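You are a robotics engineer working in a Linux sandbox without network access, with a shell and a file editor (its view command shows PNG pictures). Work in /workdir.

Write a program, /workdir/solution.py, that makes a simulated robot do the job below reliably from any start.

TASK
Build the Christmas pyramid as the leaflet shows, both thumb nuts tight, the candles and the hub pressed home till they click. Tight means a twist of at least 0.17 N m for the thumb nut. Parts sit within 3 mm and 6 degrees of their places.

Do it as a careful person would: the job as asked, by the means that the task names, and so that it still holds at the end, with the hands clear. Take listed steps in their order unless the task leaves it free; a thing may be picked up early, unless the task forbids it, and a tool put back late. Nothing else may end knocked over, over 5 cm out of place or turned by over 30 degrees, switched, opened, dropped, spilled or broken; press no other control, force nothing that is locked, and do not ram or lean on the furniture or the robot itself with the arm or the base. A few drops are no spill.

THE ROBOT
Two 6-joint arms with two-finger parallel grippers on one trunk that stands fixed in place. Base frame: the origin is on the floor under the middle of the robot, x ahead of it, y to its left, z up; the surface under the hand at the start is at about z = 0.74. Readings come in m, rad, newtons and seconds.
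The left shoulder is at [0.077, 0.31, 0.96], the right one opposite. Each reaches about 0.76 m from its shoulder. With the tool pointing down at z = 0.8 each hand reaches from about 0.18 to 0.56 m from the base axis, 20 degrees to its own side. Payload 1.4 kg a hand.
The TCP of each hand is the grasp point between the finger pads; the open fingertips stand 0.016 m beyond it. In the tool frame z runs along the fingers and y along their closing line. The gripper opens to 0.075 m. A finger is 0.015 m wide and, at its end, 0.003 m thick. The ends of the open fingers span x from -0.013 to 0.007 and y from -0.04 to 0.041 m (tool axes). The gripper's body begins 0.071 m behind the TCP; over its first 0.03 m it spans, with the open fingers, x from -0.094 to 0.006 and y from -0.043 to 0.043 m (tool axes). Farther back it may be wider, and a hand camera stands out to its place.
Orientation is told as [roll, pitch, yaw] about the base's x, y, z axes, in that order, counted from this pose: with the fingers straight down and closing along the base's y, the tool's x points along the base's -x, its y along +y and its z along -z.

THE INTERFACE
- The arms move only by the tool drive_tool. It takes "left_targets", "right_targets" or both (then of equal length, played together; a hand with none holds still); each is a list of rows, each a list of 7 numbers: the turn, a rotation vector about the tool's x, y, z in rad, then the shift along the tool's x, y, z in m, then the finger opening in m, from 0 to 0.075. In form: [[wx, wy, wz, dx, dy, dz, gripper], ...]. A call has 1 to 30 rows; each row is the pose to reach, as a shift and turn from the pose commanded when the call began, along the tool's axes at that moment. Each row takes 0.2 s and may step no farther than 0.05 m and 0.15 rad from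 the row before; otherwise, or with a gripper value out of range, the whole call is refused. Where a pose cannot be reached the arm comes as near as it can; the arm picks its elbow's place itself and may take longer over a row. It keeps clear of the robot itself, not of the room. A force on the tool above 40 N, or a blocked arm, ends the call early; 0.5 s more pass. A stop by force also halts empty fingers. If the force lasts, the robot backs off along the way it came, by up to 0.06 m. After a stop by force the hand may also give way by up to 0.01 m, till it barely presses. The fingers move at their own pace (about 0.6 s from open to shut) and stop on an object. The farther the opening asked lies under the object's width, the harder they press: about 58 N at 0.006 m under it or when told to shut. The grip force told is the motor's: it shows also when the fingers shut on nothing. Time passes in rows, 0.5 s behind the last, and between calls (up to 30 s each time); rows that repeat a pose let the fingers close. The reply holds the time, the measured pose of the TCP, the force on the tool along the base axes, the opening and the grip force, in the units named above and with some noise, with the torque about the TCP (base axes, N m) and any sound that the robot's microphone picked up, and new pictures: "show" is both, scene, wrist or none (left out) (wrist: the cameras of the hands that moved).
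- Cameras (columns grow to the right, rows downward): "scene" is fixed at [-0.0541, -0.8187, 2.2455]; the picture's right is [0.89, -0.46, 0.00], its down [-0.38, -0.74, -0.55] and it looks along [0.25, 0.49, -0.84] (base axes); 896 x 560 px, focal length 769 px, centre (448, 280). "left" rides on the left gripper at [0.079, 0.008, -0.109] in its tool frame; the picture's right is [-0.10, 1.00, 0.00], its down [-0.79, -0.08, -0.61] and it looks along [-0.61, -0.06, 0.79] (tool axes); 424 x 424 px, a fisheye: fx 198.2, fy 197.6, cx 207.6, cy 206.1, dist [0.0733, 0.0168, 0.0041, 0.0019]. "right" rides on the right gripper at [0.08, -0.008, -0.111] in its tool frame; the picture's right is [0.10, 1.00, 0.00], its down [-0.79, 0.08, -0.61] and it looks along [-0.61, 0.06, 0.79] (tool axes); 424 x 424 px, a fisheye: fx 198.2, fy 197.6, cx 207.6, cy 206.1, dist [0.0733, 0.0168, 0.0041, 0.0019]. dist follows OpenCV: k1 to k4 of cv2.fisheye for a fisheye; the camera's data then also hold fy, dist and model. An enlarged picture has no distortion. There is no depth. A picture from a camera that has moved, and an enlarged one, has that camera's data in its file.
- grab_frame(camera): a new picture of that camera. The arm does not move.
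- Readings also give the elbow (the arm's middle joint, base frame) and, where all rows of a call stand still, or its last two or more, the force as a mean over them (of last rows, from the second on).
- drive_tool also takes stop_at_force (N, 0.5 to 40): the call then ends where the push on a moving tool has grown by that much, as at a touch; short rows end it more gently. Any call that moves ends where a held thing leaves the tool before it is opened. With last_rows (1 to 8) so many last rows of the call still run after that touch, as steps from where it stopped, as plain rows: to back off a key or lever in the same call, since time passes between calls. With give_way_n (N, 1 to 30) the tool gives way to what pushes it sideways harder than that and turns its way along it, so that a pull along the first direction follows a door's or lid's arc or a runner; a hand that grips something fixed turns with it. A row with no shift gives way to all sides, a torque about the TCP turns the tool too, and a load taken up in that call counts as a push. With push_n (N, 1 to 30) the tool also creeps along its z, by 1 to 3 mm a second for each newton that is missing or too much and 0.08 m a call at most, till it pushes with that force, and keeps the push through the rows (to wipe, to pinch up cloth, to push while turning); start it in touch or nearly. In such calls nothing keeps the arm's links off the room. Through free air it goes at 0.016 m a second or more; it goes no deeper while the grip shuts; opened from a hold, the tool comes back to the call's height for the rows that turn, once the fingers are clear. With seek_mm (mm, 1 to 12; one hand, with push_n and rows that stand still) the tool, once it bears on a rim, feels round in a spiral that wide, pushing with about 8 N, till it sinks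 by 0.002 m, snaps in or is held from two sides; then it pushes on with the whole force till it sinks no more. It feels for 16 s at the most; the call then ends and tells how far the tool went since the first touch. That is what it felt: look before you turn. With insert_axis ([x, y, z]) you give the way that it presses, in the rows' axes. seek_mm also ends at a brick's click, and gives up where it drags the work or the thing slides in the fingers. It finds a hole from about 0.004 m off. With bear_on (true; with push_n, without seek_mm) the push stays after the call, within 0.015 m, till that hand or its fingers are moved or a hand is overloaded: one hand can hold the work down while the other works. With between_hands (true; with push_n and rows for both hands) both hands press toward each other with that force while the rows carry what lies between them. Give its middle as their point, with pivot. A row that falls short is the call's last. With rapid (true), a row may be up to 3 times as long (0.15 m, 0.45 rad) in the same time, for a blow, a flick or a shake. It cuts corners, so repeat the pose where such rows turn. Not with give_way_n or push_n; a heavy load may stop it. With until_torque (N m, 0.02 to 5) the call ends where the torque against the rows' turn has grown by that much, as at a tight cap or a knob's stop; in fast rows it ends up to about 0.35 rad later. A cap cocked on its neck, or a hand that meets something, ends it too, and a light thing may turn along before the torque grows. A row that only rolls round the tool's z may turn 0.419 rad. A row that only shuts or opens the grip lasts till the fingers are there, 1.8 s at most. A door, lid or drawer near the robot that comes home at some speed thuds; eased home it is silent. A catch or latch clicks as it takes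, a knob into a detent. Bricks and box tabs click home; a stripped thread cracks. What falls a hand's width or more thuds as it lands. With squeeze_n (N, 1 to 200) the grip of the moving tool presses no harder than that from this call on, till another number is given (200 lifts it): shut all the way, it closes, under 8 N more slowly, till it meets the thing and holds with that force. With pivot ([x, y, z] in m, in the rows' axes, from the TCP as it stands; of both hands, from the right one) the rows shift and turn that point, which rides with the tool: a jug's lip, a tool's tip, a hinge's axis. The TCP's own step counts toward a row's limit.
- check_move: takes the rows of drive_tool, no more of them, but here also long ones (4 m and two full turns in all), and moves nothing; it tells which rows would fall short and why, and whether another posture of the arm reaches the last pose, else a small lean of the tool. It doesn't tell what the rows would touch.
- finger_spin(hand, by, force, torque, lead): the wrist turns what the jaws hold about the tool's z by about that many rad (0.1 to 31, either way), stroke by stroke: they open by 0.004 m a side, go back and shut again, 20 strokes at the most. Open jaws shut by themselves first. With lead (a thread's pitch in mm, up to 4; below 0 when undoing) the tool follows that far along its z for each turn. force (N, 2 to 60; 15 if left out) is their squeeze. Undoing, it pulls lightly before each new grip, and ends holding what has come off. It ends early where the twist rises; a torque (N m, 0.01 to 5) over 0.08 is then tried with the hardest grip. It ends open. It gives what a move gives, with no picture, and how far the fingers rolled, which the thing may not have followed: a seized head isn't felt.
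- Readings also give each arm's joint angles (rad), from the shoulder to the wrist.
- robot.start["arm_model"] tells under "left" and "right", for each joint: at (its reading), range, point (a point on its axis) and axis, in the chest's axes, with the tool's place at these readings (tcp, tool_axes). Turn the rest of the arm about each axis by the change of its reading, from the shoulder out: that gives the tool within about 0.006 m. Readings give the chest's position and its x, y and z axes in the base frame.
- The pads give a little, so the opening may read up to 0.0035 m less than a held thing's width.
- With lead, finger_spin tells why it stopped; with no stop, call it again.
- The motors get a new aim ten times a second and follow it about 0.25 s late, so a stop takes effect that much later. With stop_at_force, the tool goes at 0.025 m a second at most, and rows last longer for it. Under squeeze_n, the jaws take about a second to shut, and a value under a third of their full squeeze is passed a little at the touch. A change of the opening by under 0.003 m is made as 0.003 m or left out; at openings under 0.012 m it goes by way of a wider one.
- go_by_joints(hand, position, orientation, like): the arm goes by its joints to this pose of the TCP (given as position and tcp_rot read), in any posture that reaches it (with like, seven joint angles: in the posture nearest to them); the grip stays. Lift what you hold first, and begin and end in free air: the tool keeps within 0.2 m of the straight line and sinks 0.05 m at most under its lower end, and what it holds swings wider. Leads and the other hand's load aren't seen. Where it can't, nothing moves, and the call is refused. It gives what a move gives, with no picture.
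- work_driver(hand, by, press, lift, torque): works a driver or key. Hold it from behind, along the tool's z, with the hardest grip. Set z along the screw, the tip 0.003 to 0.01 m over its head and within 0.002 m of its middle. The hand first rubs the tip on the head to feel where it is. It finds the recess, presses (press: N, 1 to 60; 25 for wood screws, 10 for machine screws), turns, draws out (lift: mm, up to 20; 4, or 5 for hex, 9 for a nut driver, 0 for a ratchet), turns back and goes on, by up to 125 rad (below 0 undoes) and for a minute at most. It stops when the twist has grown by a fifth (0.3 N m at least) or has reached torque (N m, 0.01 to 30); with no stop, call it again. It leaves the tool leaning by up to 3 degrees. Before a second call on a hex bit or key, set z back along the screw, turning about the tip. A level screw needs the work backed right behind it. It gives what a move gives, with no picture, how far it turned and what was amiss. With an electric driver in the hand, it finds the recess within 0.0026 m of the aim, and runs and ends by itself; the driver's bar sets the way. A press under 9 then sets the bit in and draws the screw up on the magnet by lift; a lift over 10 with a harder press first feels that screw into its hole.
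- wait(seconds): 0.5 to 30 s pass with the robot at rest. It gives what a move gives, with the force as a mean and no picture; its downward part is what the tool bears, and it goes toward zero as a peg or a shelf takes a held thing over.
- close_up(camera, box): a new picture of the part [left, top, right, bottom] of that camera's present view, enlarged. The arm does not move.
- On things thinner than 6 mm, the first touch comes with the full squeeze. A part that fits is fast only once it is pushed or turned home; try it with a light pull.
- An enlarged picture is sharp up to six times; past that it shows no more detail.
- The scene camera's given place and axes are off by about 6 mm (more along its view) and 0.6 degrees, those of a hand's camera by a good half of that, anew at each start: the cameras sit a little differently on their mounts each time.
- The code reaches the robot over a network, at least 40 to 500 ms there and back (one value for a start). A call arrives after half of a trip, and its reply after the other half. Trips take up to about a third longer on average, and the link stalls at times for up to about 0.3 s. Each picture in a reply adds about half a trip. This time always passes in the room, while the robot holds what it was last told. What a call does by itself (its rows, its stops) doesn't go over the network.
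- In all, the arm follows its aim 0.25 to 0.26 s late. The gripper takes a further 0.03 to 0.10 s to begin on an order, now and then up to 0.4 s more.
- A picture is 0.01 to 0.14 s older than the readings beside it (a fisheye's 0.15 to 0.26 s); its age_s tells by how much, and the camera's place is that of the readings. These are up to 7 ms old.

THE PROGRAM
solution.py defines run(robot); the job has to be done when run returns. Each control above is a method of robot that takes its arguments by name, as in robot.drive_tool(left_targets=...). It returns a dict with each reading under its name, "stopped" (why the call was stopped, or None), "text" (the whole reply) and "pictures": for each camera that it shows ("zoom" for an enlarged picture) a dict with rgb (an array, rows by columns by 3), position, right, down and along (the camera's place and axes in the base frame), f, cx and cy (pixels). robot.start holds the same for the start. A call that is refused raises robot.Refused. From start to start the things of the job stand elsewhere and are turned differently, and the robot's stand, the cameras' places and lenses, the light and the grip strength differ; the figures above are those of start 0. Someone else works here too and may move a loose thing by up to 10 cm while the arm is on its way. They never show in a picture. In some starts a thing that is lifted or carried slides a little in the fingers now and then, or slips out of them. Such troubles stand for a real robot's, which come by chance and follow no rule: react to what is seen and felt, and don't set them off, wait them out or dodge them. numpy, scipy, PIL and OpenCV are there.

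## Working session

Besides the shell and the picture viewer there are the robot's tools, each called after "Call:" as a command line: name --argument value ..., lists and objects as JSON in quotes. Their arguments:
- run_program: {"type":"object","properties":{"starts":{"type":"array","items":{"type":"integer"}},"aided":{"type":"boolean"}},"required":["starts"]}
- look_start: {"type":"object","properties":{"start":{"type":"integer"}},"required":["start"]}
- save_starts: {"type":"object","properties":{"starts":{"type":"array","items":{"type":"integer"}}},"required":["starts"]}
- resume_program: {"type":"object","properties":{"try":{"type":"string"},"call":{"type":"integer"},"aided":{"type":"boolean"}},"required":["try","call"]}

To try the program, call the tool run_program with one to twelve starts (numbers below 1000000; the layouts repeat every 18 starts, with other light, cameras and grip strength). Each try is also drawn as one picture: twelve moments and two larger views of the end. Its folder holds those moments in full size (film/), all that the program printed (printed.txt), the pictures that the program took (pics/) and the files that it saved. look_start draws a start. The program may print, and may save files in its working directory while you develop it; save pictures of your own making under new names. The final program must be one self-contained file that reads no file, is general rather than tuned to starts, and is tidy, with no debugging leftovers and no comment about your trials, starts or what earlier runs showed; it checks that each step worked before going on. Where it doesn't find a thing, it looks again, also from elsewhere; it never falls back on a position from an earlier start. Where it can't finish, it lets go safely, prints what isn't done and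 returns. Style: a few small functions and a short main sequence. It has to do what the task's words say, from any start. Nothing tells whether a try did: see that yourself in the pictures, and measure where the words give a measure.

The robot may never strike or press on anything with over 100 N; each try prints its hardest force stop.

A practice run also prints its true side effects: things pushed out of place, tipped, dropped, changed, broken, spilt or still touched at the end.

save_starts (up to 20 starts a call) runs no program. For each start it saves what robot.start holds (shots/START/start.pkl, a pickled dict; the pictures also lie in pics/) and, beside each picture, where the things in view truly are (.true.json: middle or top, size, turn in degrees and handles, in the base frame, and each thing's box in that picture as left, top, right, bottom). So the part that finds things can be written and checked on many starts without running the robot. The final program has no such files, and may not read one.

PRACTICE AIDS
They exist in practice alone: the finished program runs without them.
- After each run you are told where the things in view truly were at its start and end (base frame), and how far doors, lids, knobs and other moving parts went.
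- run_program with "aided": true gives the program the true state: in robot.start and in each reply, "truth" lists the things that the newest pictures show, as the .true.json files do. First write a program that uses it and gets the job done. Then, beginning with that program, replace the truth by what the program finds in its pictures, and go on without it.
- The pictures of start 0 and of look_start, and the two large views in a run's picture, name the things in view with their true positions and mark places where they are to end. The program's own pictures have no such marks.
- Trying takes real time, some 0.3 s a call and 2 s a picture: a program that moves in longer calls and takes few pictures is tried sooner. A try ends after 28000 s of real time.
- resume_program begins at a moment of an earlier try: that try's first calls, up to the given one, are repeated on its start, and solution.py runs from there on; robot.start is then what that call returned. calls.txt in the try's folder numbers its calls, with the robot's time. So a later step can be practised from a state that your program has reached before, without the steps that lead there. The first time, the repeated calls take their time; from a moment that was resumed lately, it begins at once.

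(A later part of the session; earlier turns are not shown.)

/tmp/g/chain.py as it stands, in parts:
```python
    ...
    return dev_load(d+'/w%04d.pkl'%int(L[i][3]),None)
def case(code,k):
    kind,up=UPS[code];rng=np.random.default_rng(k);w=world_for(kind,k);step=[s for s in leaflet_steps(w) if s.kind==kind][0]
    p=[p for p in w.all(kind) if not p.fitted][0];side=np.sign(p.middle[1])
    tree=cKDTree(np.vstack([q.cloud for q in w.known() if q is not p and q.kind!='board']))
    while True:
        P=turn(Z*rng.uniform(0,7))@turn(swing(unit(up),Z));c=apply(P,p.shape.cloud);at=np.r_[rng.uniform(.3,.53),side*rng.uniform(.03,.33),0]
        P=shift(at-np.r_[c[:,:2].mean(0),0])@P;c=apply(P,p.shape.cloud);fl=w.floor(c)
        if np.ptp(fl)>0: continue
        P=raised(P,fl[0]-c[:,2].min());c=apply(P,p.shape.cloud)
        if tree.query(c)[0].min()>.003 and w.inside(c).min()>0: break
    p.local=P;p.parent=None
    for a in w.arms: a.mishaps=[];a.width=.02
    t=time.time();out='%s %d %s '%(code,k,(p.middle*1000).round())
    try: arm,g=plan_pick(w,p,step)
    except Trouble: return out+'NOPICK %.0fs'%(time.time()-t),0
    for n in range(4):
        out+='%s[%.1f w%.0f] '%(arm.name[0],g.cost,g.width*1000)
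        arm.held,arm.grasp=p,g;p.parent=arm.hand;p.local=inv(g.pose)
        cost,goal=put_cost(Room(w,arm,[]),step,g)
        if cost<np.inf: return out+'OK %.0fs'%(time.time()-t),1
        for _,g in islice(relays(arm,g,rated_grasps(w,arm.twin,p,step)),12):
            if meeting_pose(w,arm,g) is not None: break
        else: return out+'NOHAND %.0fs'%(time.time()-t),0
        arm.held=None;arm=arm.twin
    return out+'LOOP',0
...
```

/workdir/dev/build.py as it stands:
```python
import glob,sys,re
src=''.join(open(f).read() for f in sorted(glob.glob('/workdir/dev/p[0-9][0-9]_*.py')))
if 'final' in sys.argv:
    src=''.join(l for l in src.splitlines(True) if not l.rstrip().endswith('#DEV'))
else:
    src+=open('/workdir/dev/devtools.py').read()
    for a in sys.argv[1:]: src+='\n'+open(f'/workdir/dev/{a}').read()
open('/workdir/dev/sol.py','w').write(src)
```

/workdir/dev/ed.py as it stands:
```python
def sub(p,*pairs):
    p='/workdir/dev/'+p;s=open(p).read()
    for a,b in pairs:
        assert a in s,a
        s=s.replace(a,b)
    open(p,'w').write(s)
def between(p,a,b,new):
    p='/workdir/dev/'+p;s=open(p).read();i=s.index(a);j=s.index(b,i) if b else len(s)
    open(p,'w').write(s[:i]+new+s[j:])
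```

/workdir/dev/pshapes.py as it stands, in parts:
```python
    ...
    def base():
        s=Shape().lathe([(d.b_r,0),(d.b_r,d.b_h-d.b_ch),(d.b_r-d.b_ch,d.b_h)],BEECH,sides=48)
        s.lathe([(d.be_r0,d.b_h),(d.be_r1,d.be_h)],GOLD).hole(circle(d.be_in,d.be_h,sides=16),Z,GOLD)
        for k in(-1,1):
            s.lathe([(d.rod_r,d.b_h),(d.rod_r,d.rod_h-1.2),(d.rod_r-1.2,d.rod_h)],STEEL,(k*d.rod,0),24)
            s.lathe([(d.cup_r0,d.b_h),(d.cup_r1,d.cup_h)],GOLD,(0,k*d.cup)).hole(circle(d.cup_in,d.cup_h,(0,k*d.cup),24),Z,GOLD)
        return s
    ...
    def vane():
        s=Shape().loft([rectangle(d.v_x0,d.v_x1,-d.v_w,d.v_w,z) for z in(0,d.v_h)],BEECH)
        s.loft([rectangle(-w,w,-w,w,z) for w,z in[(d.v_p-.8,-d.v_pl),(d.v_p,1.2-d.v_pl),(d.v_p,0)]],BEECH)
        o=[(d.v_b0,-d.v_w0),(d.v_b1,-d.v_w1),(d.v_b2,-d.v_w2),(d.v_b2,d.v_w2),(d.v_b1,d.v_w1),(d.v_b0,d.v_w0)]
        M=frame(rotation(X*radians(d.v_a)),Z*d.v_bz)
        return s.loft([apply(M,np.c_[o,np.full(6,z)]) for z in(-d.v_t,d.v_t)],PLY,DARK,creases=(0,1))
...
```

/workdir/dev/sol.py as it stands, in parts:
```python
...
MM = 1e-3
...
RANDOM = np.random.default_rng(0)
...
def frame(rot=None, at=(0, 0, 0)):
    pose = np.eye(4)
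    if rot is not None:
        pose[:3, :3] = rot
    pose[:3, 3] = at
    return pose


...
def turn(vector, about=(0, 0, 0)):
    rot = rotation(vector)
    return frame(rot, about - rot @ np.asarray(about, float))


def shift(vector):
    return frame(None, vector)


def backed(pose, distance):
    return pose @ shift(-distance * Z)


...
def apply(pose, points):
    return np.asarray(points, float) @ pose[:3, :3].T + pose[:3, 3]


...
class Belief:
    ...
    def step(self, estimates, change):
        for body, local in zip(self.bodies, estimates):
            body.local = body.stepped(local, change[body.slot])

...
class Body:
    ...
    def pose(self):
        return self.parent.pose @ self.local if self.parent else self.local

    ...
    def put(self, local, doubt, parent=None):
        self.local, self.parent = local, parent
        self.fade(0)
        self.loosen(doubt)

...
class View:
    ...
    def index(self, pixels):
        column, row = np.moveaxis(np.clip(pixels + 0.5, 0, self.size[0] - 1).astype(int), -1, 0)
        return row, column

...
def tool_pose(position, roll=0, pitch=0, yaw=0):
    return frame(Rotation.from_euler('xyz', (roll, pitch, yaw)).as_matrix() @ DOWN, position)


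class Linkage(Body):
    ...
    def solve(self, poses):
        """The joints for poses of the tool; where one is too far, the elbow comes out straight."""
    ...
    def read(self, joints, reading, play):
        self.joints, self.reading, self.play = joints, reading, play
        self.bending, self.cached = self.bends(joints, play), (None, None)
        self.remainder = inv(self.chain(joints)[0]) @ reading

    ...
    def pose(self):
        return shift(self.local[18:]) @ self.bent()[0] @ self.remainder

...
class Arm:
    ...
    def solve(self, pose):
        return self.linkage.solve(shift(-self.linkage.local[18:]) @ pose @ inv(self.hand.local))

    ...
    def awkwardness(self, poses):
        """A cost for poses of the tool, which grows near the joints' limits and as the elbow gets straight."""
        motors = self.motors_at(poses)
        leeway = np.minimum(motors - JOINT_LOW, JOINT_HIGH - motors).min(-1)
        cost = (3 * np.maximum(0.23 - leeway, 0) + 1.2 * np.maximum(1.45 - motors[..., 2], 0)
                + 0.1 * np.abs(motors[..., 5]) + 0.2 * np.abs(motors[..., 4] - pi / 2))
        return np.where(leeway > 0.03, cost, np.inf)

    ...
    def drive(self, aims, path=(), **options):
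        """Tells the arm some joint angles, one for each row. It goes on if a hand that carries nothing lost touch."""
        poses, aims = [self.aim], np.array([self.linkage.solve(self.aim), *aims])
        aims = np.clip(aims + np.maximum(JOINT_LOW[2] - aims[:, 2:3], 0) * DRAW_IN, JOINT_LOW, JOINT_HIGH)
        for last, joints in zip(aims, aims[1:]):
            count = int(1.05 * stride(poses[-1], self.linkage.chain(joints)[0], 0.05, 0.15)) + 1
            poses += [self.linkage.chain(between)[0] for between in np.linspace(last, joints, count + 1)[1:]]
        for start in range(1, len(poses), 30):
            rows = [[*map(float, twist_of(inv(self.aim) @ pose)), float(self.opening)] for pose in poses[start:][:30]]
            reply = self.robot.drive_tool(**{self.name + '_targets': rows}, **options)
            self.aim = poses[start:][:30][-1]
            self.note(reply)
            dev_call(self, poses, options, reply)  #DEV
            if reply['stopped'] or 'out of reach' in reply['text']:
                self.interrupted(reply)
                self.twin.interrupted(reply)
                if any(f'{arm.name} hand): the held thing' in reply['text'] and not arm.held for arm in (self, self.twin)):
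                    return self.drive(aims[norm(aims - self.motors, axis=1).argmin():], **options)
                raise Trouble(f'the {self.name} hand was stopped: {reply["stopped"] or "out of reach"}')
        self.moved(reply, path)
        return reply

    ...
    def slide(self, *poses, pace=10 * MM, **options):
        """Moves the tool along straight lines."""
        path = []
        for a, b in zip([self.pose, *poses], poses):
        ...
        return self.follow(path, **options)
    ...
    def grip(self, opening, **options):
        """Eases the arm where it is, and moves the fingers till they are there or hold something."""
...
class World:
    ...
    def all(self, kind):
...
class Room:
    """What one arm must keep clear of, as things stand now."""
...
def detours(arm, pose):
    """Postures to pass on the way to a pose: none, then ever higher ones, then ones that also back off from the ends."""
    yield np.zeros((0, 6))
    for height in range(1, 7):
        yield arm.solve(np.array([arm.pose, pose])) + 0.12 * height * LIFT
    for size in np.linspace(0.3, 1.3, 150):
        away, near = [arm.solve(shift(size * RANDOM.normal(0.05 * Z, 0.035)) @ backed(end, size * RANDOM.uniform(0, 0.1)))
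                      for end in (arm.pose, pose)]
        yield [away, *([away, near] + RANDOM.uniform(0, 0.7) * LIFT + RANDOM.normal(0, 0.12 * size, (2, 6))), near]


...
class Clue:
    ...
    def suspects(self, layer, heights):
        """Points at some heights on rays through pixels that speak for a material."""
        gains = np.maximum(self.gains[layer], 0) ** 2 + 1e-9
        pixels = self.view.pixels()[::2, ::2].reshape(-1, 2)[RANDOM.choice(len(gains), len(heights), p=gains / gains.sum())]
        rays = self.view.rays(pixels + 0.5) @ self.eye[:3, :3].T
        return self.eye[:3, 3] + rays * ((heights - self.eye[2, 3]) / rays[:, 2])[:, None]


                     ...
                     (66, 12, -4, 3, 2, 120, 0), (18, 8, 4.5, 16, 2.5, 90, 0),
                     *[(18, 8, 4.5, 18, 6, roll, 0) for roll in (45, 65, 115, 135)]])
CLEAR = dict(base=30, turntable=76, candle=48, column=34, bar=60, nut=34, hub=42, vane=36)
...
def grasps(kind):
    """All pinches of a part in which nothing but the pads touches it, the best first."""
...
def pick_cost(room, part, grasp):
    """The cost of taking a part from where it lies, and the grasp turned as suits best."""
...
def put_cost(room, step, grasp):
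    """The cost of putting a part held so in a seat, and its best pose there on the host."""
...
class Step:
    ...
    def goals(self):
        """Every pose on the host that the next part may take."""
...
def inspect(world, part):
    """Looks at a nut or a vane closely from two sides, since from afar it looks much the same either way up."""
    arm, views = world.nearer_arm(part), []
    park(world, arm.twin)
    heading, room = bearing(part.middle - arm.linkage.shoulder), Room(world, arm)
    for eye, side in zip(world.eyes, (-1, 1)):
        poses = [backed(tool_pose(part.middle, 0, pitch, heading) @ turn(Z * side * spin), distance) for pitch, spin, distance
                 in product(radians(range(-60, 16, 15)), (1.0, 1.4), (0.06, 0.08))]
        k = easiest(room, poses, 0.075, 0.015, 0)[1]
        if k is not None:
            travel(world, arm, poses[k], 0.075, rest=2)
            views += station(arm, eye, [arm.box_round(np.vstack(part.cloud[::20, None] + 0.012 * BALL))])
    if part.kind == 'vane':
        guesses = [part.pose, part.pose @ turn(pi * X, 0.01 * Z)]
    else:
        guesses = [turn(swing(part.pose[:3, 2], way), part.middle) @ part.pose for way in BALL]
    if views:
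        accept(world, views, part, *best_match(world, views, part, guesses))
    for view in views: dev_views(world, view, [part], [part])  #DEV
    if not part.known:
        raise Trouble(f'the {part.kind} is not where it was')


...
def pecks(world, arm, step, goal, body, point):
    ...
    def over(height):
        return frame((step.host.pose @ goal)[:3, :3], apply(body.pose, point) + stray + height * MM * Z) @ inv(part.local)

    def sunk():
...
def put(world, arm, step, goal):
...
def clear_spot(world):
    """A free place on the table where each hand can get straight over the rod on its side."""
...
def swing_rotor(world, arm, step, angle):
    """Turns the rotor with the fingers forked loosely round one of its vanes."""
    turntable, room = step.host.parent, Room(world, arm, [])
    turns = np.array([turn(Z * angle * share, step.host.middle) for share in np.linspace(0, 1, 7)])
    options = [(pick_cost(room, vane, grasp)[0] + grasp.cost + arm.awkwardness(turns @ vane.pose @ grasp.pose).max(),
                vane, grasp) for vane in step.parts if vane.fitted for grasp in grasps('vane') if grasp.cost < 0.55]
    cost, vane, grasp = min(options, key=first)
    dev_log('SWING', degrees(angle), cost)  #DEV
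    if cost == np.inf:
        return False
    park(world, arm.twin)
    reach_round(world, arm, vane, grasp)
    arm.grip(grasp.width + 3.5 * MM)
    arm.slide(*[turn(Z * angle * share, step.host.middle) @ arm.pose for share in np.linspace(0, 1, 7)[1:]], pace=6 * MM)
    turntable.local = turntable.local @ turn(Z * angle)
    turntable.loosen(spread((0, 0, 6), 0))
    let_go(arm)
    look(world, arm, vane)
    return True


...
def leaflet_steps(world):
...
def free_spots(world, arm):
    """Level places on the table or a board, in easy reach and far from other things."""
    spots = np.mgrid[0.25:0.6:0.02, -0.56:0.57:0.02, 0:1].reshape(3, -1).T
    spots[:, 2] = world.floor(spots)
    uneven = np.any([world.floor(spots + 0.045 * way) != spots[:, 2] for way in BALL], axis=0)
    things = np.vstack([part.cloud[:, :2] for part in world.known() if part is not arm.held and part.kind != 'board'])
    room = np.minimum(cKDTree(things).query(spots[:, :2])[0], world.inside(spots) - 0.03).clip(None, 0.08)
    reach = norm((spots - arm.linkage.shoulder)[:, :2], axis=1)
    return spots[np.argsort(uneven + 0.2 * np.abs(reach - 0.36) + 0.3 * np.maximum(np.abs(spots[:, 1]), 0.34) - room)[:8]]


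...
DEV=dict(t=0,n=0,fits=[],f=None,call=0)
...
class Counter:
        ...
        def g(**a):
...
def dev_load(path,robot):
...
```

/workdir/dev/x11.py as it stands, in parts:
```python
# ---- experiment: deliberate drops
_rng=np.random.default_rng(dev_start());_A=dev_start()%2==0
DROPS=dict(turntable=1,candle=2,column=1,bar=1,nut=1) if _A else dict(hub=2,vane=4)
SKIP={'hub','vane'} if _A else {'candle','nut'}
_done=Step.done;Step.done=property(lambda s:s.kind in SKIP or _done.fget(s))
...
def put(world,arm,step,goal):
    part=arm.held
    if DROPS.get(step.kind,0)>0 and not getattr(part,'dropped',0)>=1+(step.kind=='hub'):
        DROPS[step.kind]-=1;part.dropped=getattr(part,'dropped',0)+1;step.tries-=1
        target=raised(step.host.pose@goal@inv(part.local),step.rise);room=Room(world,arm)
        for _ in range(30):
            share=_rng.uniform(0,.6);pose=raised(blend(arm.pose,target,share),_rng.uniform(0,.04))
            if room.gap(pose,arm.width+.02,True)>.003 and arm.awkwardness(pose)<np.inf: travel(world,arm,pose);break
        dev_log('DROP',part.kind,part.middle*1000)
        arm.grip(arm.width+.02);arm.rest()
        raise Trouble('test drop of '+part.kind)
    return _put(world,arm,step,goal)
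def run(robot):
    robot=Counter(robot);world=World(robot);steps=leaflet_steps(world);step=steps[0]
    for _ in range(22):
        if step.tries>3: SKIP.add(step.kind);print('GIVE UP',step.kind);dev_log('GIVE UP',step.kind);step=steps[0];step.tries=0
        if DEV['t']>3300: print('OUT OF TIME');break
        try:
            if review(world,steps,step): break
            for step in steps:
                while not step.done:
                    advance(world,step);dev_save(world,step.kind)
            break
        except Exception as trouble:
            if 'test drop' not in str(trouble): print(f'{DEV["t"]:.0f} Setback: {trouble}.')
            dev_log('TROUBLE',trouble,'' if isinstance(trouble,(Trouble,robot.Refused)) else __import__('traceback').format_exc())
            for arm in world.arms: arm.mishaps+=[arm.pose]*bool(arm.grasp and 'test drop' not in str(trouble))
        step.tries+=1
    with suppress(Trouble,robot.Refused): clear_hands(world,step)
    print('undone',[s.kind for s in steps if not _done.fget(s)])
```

```bash
cd /workdir/dev; cat > /tmp/g/e8.py <<'E'
from ed import *
sub('p06_arm.py',('''                if any(f'{arm.name} hand): the held thing' in reply['text'] and not arm.held for arm in (self, self.twin)):
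''','''                idle = [arm for arm in (self, self.twin) if not arm.held]
                if any(f'{arm.name} hand): the held thing' in reply['text'] for arm in idle):
'''))
sub('p07_world.py',('''"""Postures to pass on the way to a pose: none, then ever higher ones, then ones that also back off from the ends."""''',
'''"""Postures to pass on the way to a pose: none, then ever higher ones, then ones that back off from the ends."""'''),
('''        away, near = [arm.solve(shift(size * RANDOM.normal(0.05 * Z, 0.035)) @ backed(end, size * RANDOM.uniform(0, 0.1)))
                      for end in (arm.pose, pose)]
''','''        ends = [backed(end, size * RANDOM.uniform(0, 0.1)) for end in (arm.pose, pose)]
        away, near = [arm.solve(shift(size * RANDOM.normal(0.05 * Z, 0.035)) @ end) for end in ends]
'''))
sub('p08_finder.py',('''        pixels = self.view.pixels()[::2, ::2].reshape(-1, 2)[RANDOM.choice(len(gains), len(heights), p=gains / gains.sum())]
''','''        chosen = RANDOM.choice(len(gains), len(heights), p=gains / gains.sum())
        pixels = self.view.pixels()[::2, ::2].reshape(-1, 2)[chosen]
'''))
sub('p10_work.py',('''        poses = [backed(tool_pose(part.middle, 0, pitch, heading) @ turn(Z * side * spin), distance) for pitch, spin, distance
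                 in product(radians(range(-60, 16, 15)), (1.0, 1.4), (0.06, 0.08))]
''','''        poses = [backed(tool_pose(part.middle, 0, pitch, heading) @ turn(Z * side * spin), distance)
                 for pitch, spin, distance in product(radians(range(-60, 16, 15)), (1.0, 1.4), (0.06, 0.08))]
'''),('''        return frame((step.host.pose @ goal)[:3, :3], apply(body.pose, point) + stray + height * MM * Z) @ inv(part.local)
''','''        place = apply(body.pose, point) + stray + height * MM * Z
        return frame((step.host.pose @ goal)[:3, :3], place) @ inv(part.local)
'''))
sub('p11_regrasp.py',('''    arm.slide(*[turn(Z * angle * share, step.host.middle) @ arm.pose for share in np.linspace(0, 1, 7)[1:]], pace=6 * MM)
''','''    arm.slide(*turns(angle)[1:] @ arm.pose, pace=6 * MM)
'''),('''    turntable, room = step.host.parent, Room(world, arm, [])
    turns = np.array([turn(Z * angle * share, step.host.middle) for share in np.linspace(0, 1, 7)])
    options = [(pick_cost(room, vane, grasp)[0] + grasp.cost + arm.awkwardness(turns @ vane.pose @ grasp.pose).max(),
''','''    def turns():
        return np.array([turn(Z * angle * share, step.host.middle) for share in np.linspace(0, 1, 7)])

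    turntable, room = step.host.parent, Room(world, arm, [])
    options = [(pick_cost(room, vane, grasp)[0] + grasp.cost + arm.awkwardness(turns() @ vane.pose @ grasp.pose).max(),
'''),('turns(angle)','turns()'))
sub('p13_main.py',('''    return spots[np.argsort(uneven + 0.2 * np.abs(reach - 0.36) + 0.3 * np.maximum(np.abs(spots[:, 1]), 0.34) - room)[:8]]
''','''    cost = uneven + 0.2 * np.abs(reach - 0.36) + 0.3 * np.maximum(np.abs(spots[:, 1]), 0.34) - room
    return spots[np.argsort(cost)[:8]]
'''))
E
PYTHONPATH=$PYTHONPATH:/workdir/dev python3 /tmp/g/e8.py; python3 build.py final; awk 'length>120{print NR": "length": "$0}' sol.py; python3 build.py; cd /tmp/f; cp a.txt a0.txt; cp b.txt b0.txt; time bash all.sh p.py | cut -c1-230
```

```text
start 0 spot [358. -20.] base(419,25|0) l0.1 put 0.1 2s 
   nut(629,-142|90) r0.5 >l put 1.2 13s | r0.4 >l put 1.2 9s | r1.5 put 2.0 8s | r0.6 put 1.0 0s | r0.6 put 1.4 0s | r0.6 put 1.8 0s | r0.4 >l put 1.2 14s 
   nut(629,-142|90) r0.4 >l put 1.2 15s
start 1 spot [362.   8.] base(542,30|0) r1.5 put 0.1 0s 
   vane(618,-177|11) r1.0 >l >r put 0.3 7s
start 2 spot [350.  36.] base(443,53|0) l0.1 put 0.1 1s 
   hub(627,-294|28) r0.0 put 1.6 0s 
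   vane(322,-77|161) r0.1 >l put 0.3 7s
start 3 spot [358.  28.] base(423,11|0) l0.1 put 0.1 1s
start 4 spot [350.  36.] base(506,19|0) l0.5 put 0.1 1s
start 5 spot [362.  -8.] base(458,16|0) r0.6 put 0.1 2s 
   hub(606,-326|29) r0.0 put 1.6 1s
start 6 spot [398.  68.] base(451,117|0) l0.2 put 0.1 1s 
   nut(631,-2|180) r0.9 >l put 0.1 3s 
   nut(631,-2|180) r0.9 >l put 0.1 3s 
   nut(670,-149|90) r0.6 NO MEETING [ 410. -320.  740.] 3s | r0.8 >l put 1.2 4s | NOPICK 0s | r1.1 put 1.4 0s | r0.9 put 9.4 3s | r1.5 put 1.8 2s | NOPICK 0s 
   nut(670,-149|90) NOPICK 0s 
   hub(649,-200|30) r0.8 put 2.6 1s 
   vane(529,-90|5) r1.0 put 0.9 1s
start 7 spot [410.   0.] base(501,33|0) l0.3 put 0.2 1s 
   nut(615,-51|90) r0.8 >l put 1.2 14s | l0.5 >r put 0.8 12s | l0.9 put 1.5 0s | l0.7 put 1.5 1s | r0.9 put 1.4 0s | r0.7 put 1.8 0s | r0.6 put 3.2 4s 
   nut(615,-51|90) r0.6 put 3.2 4s 
   nut(579,-383|90) r0.2 >l put 1.2 16s | r0.7 >l put 1.0 14s | r0.2 put 1.7 1s | r0.1 put 1.4 0s | r0.1 put 1.1 0s | r0.4 put 1.5 1s | r0.0 >l put 1.2 14s 
   nut(579,-383|90) r0.0 >l put 1.2 14s 
   vane(547,-171|5) r1.0 put 0.9 1s 
   vane(379,-281|32) r0.1 put 1.7 1s
start 8 spot [362. -12.] base(405,-5|0) r0.0 put 0.1 1s 
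   vane(295,-180|32) r0.1 put 6.2 3s
start 9 spot [350.  36.] base(479,105|0) l0.1 put 0.1 1s 
   vane(331,-301|135) r0.2 >l put 0.2 7s
start 10 spot [358.  28.] base(399,36|0) r0.3 put 0.1 2s
start 11 spot [358. -20.] base(524,-13|0) r0.5 put 0.4 1s 
   nut(586,-153|90) r0.3 >l put 1.7 18s | r0.6 >l put 0.8 12s | r0.9 put 1.6 1s | r0.3 put 1.0 0s | r0.2 put 1.4 0s | r0.2 put 1.8 0s | r0.9 put 1.9 1s 
   nut(586,-153|90) r0.9 put 1.9 1s
start 12 spot [402. -28.] base(450,-66|0) r0.4 put 0.1 2s 
   vane(554,-249|4) r1.0 put 0.4 1s 
   vane(551,-352|5) r1.0 put 0.4 1s
start 13 spot [330. -56.] base(436,-77|0) r0.1 put 0.1 0s 
   nut(488,-158|90) r0.1 >l put 0.7 16s | r1.1 put 1.5 8s | l0.7 put 1.1 1s | r0.1 put 1.5 0s | r0.0 put 1.4 0s | r0.2 put 1.4 0s | r0.4 put 1.5 1s 
   nut(488,-158|90) r0.4 put 1.5 1s 
   vane(229,-238|163) r0.1 >l put 0.5 6s 
   vane(266,-355|35) r0.1 put 1.4 1s
start 14 spot [398.   0.] base(488,32|0) r0.5 put 0.4 1s 
   nut(684,-156|180) r0.6 >l put 0.5 2s 
   nut(684,-156|180) r0.6 >l put 0.5 2s 
   hub(640,-322|30) r0.0 put 1.7 0s
start 15 spot [346.  60.] base(499,79|0) l0.2 put 0.4 1s 
   nut(641,-138|90) r0.6 >l put 1.1 9s | r1.0 >l put 1.4 11s | r0.5 >l put 1.0 11s | r0.7 put 1.8 0s | r0.8 put 1.4 0s | r0.7 put 1.8 0s | r0.8 >l put 0.7 12s 
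   nut(641,-138|90) r0.8 >l put 0.7 13s
start 16 spot [390.  40.] base(481,81|0) l0.1 put 0.5 1s 
   nut(667,-78|90) r0.6 NO MEETING [ 410. -340.  740.] 6s | r1.0 NO MEETING [ 410. -340.  740.] 5s | r1.5 >l put 1.2 3s | r0.9 put 1.9 1s | r0.8 put 10.1 2s | r0.8 put 9.3 3s | r0.8 >l put 1.7 4s 
   nut(667,-78|90) r0.8 >l put 1.7 4s
start 17 spot [358. -16.] base(443,-6|0) r0.1 put 0.1 0s 
   nut(569,-124|137) r0.3 >l put 0.3 4s | r0.1 >l put 0.2 5s | r0.3 >l put 0.2 17s | r0.3 >l put 0.2 17s | r0.0 >l put 0.6 14s | r0.9 >l put 0.2 11s | r0.3 >l put 0.2 15s 
   nut(569,-124|137) r0.3 >l put 0.2 14s
real	5m42.352s
user	10m3.271s
sys	0m0.494s
```

```bash
cd /tmp/f; diff <(cat a0.txt b0.txt | grep -E "vane|start|bar|cand" | sed 's/ [0-9]*s *$//') <(cat a.txt b.txt | grep -E "vane|start|bar|cand"| sed 's/ [0-9]*s *$//'); cd /workdir/runs; for d in *_start8 *_start44 *_start62 *_start26 *_start80; do [ -f $d/dev.log ] && { echo $d; grep -E "plan vane|TROUBLE" $d/dev.log | cut -c1-120 | tail -8; }; done 2>/dev/null | tail -40; echo; grep -h "plan vane" 03[3-6]_*/dev.log | sed 's/.*(\(.*\) mm.*/\1/' | awk '{k=($2*$2>1)?"rolled":"plain"; n[k]++} END{for(k in n) print k,n[k]}'; grep -E "plan vane" 03[3-6]_*/dev.log | awk '{s=$0; sub(/.*\(/,"",s); split(s,a," "); if(a[2]*a[2]>1) print}' | cut -c1-140
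```

```text
1,10c1,29
< start 6 median 2.0 unknown [] 
< start 13 median 2.3 unknown [] 
< start 2 median 1.6 unknown []
< start 9 median 1.8 unknown []
< start 16 median 2.1 unknown [] 
<     vane [516. -92.] d [-0. -2.  1.] tilt 7/0 dyaw -0 
< start 7 median 1.5 unknown [] 
< start 4 median 1.4 unknown [] 
<     bar [335. 380.] d [-1.  2.  0.] tilt 0/180 dyaw 0
< start 17 median 1.6 unknown [] 
---
> start 0 spot [358. -20.] base(419,25|0) l0.1 put 0.1
> start 1 spot [362.   8.] base(542,30|0) r1.5 put 0.1
>    vane(618,-177|11) r1.0 >l >r put 0.3
> start 2 spot [350.  36.] base(443,53|0) l0.1 put 0.1
>    vane(322,-77|161) r0.1 >l put 0.3
> start 3 spot [358.  28.] base(423,11|0) l0.1 put 0.1
> start 4 spot [350.  36.] base(506,19|0) l0.5 put 0.1
> start 5 spot [362.  -8.] base(458,16|0) r0.6 put 0.1
> start 6 spot [398.  68.] base(451,117|0) l0.2 put 0.1
>    vane(529,-90|5) r1.0 put 0.9
> start 7 spot [410.   0.] base(501,33|0) l0.3 put 0.2
>    vane(547,-171|5) r1.0 put 0.9
>    vane(379,-281|32) r0.1 put 1.7
> start 8 spot [362. -12.] base(405,-5|0) r0.0 put 0.1
>    vane(295,-180|32) r0.1 put 6.2
> start 9 spot [350.  36.] base(479,105|0) l0.1 put 0.1
>    vane(331,-301|135) r0.2 >l put 0.2
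> start 10 spot [358.  28.] base(399,36|0) r0.3 put 0.1
> start 11 spot [358. -20.] base(524,-13|0) r0.5 put 0.4
> start 12 spot [402. -28.] base(450,-66|0) r0.4 put 0.1
>    vane(554,-249|4) r1.0 put 0.4
>    vane(551,-352|5) r1.0 put 0.4
> start 13 spot [330. -56.] base(436,-77|0) r0.1 put 0.1
>    vane(229,-238|163) r0.1 >l put 0.5
>    vane(266,-355|35) r0.1 put 1.4
> start 14 spot [398.   0.] base(488,32|0) r0.5 put 0.4
> start 15 spot [346.  60.] base(499,79|0) l0.2 put 0.4
> start 16 spot [390.  40.] base(481,81|0) l0.1 put 0.5
> start 17 spot [358. -16.] base(443,-6|0) r0.1 put 0.1
032_start8
033_start44
1991 TROUBLE the left hand was stopped: out of reach
2095 plan vane left 2.23 (20.8 0.0 22.1 mm | 178.5 -0.0 23.5 deg) 
2111 TROUBLE the left hand was stopped: out of reach
2111 TROUBLE it found no way there; nothing moved
2111 TROUBLE it found no way there; nothing moved
2111 TROUBLE it found no way there; nothing moved
2111 TROUBLE it found no way there; nothing moved
2111 TROUBLE it found no way there; nothing moved
035_start62
906 TROUBLE the hub is not seen where it should be 
1026 plan vane left 2.21 (11.2 -0.0 23.1 mm | -178.5 0.0 23.5 deg) 
1088 plan vane right 0.53 (10.7 -0.0 19.1 mm | -178.5 0.0 23.5 deg) 
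1141 plan vane right 0.56 (10.7 -0.0 19.1 mm | -178.5 0.0 23.5 deg) 
1214 plan vane right 0.80 (8.0 0.0 19.5 mm | 0.0 180.0 0.0 deg) 
1258 plan vane right 0.87 (11.2 -0.0 23.1 mm | -178.5 0.0 23.5 deg) 
1347 plan vane right 0.86 (11.2 -0.0 23.1 mm | -178.5 0.0 23.5 deg) 

plain 158
```

```bash
cd /tmp/g; cp /workdir/dev/sol.py new.py; grep -E "SAVED" /workdir/runs/035_start62/dev.log | tail -8 | head -3; cat > l8.py <<'E'
import sys
src=open('chain.py').read();exec(src[:src.index('def case')])
for f in sys.argv[2:]:
    w=dev_load(f,None);step=leaflet_steps(w)[-1]
    if not w.base.fitted:
        w.spot.local=w.base.local=clear_spot(w);w.base.fitted=True
        for s in leaflet_steps(w)[1:-1]:
            for p in s.parts: p.put(s.goals()[0],np.zeros(6),s.host);p.fitted=True
    p=min([p for p in w.all('vane') if not p.fitted],key=lambda p:p.pose[2,2]);print(p.middle*1000,p.pose[:3,:3].T.ravel(),w.base.middle)
    for arm in w.arms:
        room=Room(w,arm,[]);arm.mishaps=[]
        O=[(pick_cost(room,p,g)[0],g) for g in grasps('vane')]
        print(arm.name,[('%.1f'%c,'%.1f'%g.cost,'w%.0f'%(g.width*1000),'%.1f'%put_cost(Room(w,arm,[],p),step,g)[0]) for c,g in O if c<np.inf][:14])
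E
python3 l8.py new.py /tmp/f/w08.pkl /workdir/runs/035_start62/w$(printf %04d $(grep SAVED /workdir/runs/035_start62/dev.log | grep hub | tail -1 | awk '{print $4}')).pkl
```

```text
1016 SAVED call 656 hub
1071 SAVED call 684 vane
1116 SAVED call 708 vane
[ 295.25 -179.87  754.36] [ 0.99  0.14 -0.03 -0.14  0.84 -0.53 -0.05  0.53  0.85] [ 0.36 -0.01  0.8 ]
left []
right [('0.1', '6.0', 'w18', '6.2')]
[ 298.83 -174.1   755.23] [ 0.99  0.15 -0.05 -0.15  0.84 -0.53 -0.04  0.53  0.85] [ 0.37 -0.01  0.8 ]
left [('1.5', '0.3', 'w9', '0.4'), ('1.5', '0.6', 'w9', '0.7'), ('1.5', '1.0', 'w9', '1.1'), ('1.5', '1.5', 'w9', '1.6')]
right [('0.1', '6.0', 'w18', '6.2'), ('0.9', '6.0', 'w18', '6.2')]
```

```bash
cd /workdir/dev; python3 - <<'E'
from ed import *
sub('p09_plan.py',('(18, 8, 4.5, 18, 6, roll, 0) for roll in (45, 65, 115, 135)','(18, 8, 5, 18, 6, roll, 0) for roll in (50, 65, 115, 130)'))
E
python3 build.py; cd /tmp/g; cp /workdir/dev/sol.py new.py; python3 l8.py new.py /tmp/f/w08.pkl; python3 real.py new.py 037/99/782:vane 037/101/1001:vane 037/99/957:vane
cd /workdir/dev; python3 - <<'E'
s=open('x11.py').read()
s=s.replace("dict(turntable=1,candle=2,column=1,bar=1,nut=1) if _A else dict(hub=2,vane=4)","dict(turntable=1,candle=3,column=1,bar=2) if _A else dict(vane=5)")
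s=s.replace("SKIP={'hub','vane'} if _A","SKIP={'hub','vane','nut'} if _A")
s=s.replace(">=1+(step.kind=='hub')",">=1+(step.kind in('bar','candle'))")
s=s.replace("share=_rng.uniform(0,.6);","share=_rng.uniform(0,.3 if step.kind in('vane','turntable') else .5);")
s=s.replace("arm.grip(arm.width+.02);","arm.grip(arm.width+(.008 if step.kind=='turntable' else .02));")
s=s.replace("if DEV['t']>3300","if DEV['t']>2500")
open('x12.py','w').write(s)
E
python3 build.py x12.py && cp sol.py ../solution.py; tail -22 x12.py | head -12
```

```text
[ 295.25 -179.87  754.36] [ 0.99  0.14 -0.03 -0.14  0.84 -0.53 -0.05  0.53  0.85] [ 0.36 -0.01  0.8 ]
left []
right [('0.1', '6.0', 'w18', '6.2')]
037/99/782:vane vane [ 492. -114.  764.] [-0.15 -0.69  0.71] r[6.3 w18] OK
037/99/782:vane vane [478.  62. 752.] [ 0.16  0.99 -0.01] l[3.2 w6] r[0.3 w9] OK
037/101/1001:vane vane [ 366. -142.  760.] [-0.03 -1.    0.04] NOPICK
037/99/957:vane vane [ 494. -115.  764.] [-0.23 -0.47  0.85] r[6.5 w18] OK
037/99/957:vane vane [ 383. -126.  766.] [ 0.1  -0.97  0.24] r[2.0 w3] l[0.0 w9] OK
037/99/957:vane vane [478.  62. 752.] [ 0.16  0.99 -0.01] l[3.2 w6] r[0.3 w9] OK
        dev_log('DROP',part.kind,part.middle*1000)
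        arm.grip(arm.width+(.008 if step.kind=='turntable' else .02));arm.rest()
        raise Trouble('test drop of '+part.kind)
    return _put(world,arm,step,goal)
def run(robot):
    robot=Counter(robot);world=World(robot);steps=leaflet_steps(world);step=steps[0]
    for _ in range(22):
        if step.tries>3: SKIP.add(step.kind);print('GIVE UP',step.kind);dev_log('GIVE UP',step.kind);step=steps[0];step.tries=0
        if DEV['t']>2500: print('OUT OF TIME');break
        try:
            if review(world,steps,step): break
            for step in steps:
```

```bash
cd /workdir/dev; sed -i 's/_A=dev_start()%2==0/_A=dev_start()%2==0 and dev_start()!=116/' x12.py; python3 build.py x12.py && cp sol.py ../solution.py; python3 -c "import ast;ast.parse(open('/workdir/solution.py').read())"; grep -n "_A=" ../solution.py
```

```text
2262:_rng=np.random.default_rng(dev_start());_A=dev_start()%2==0 and dev_start()!=116
```

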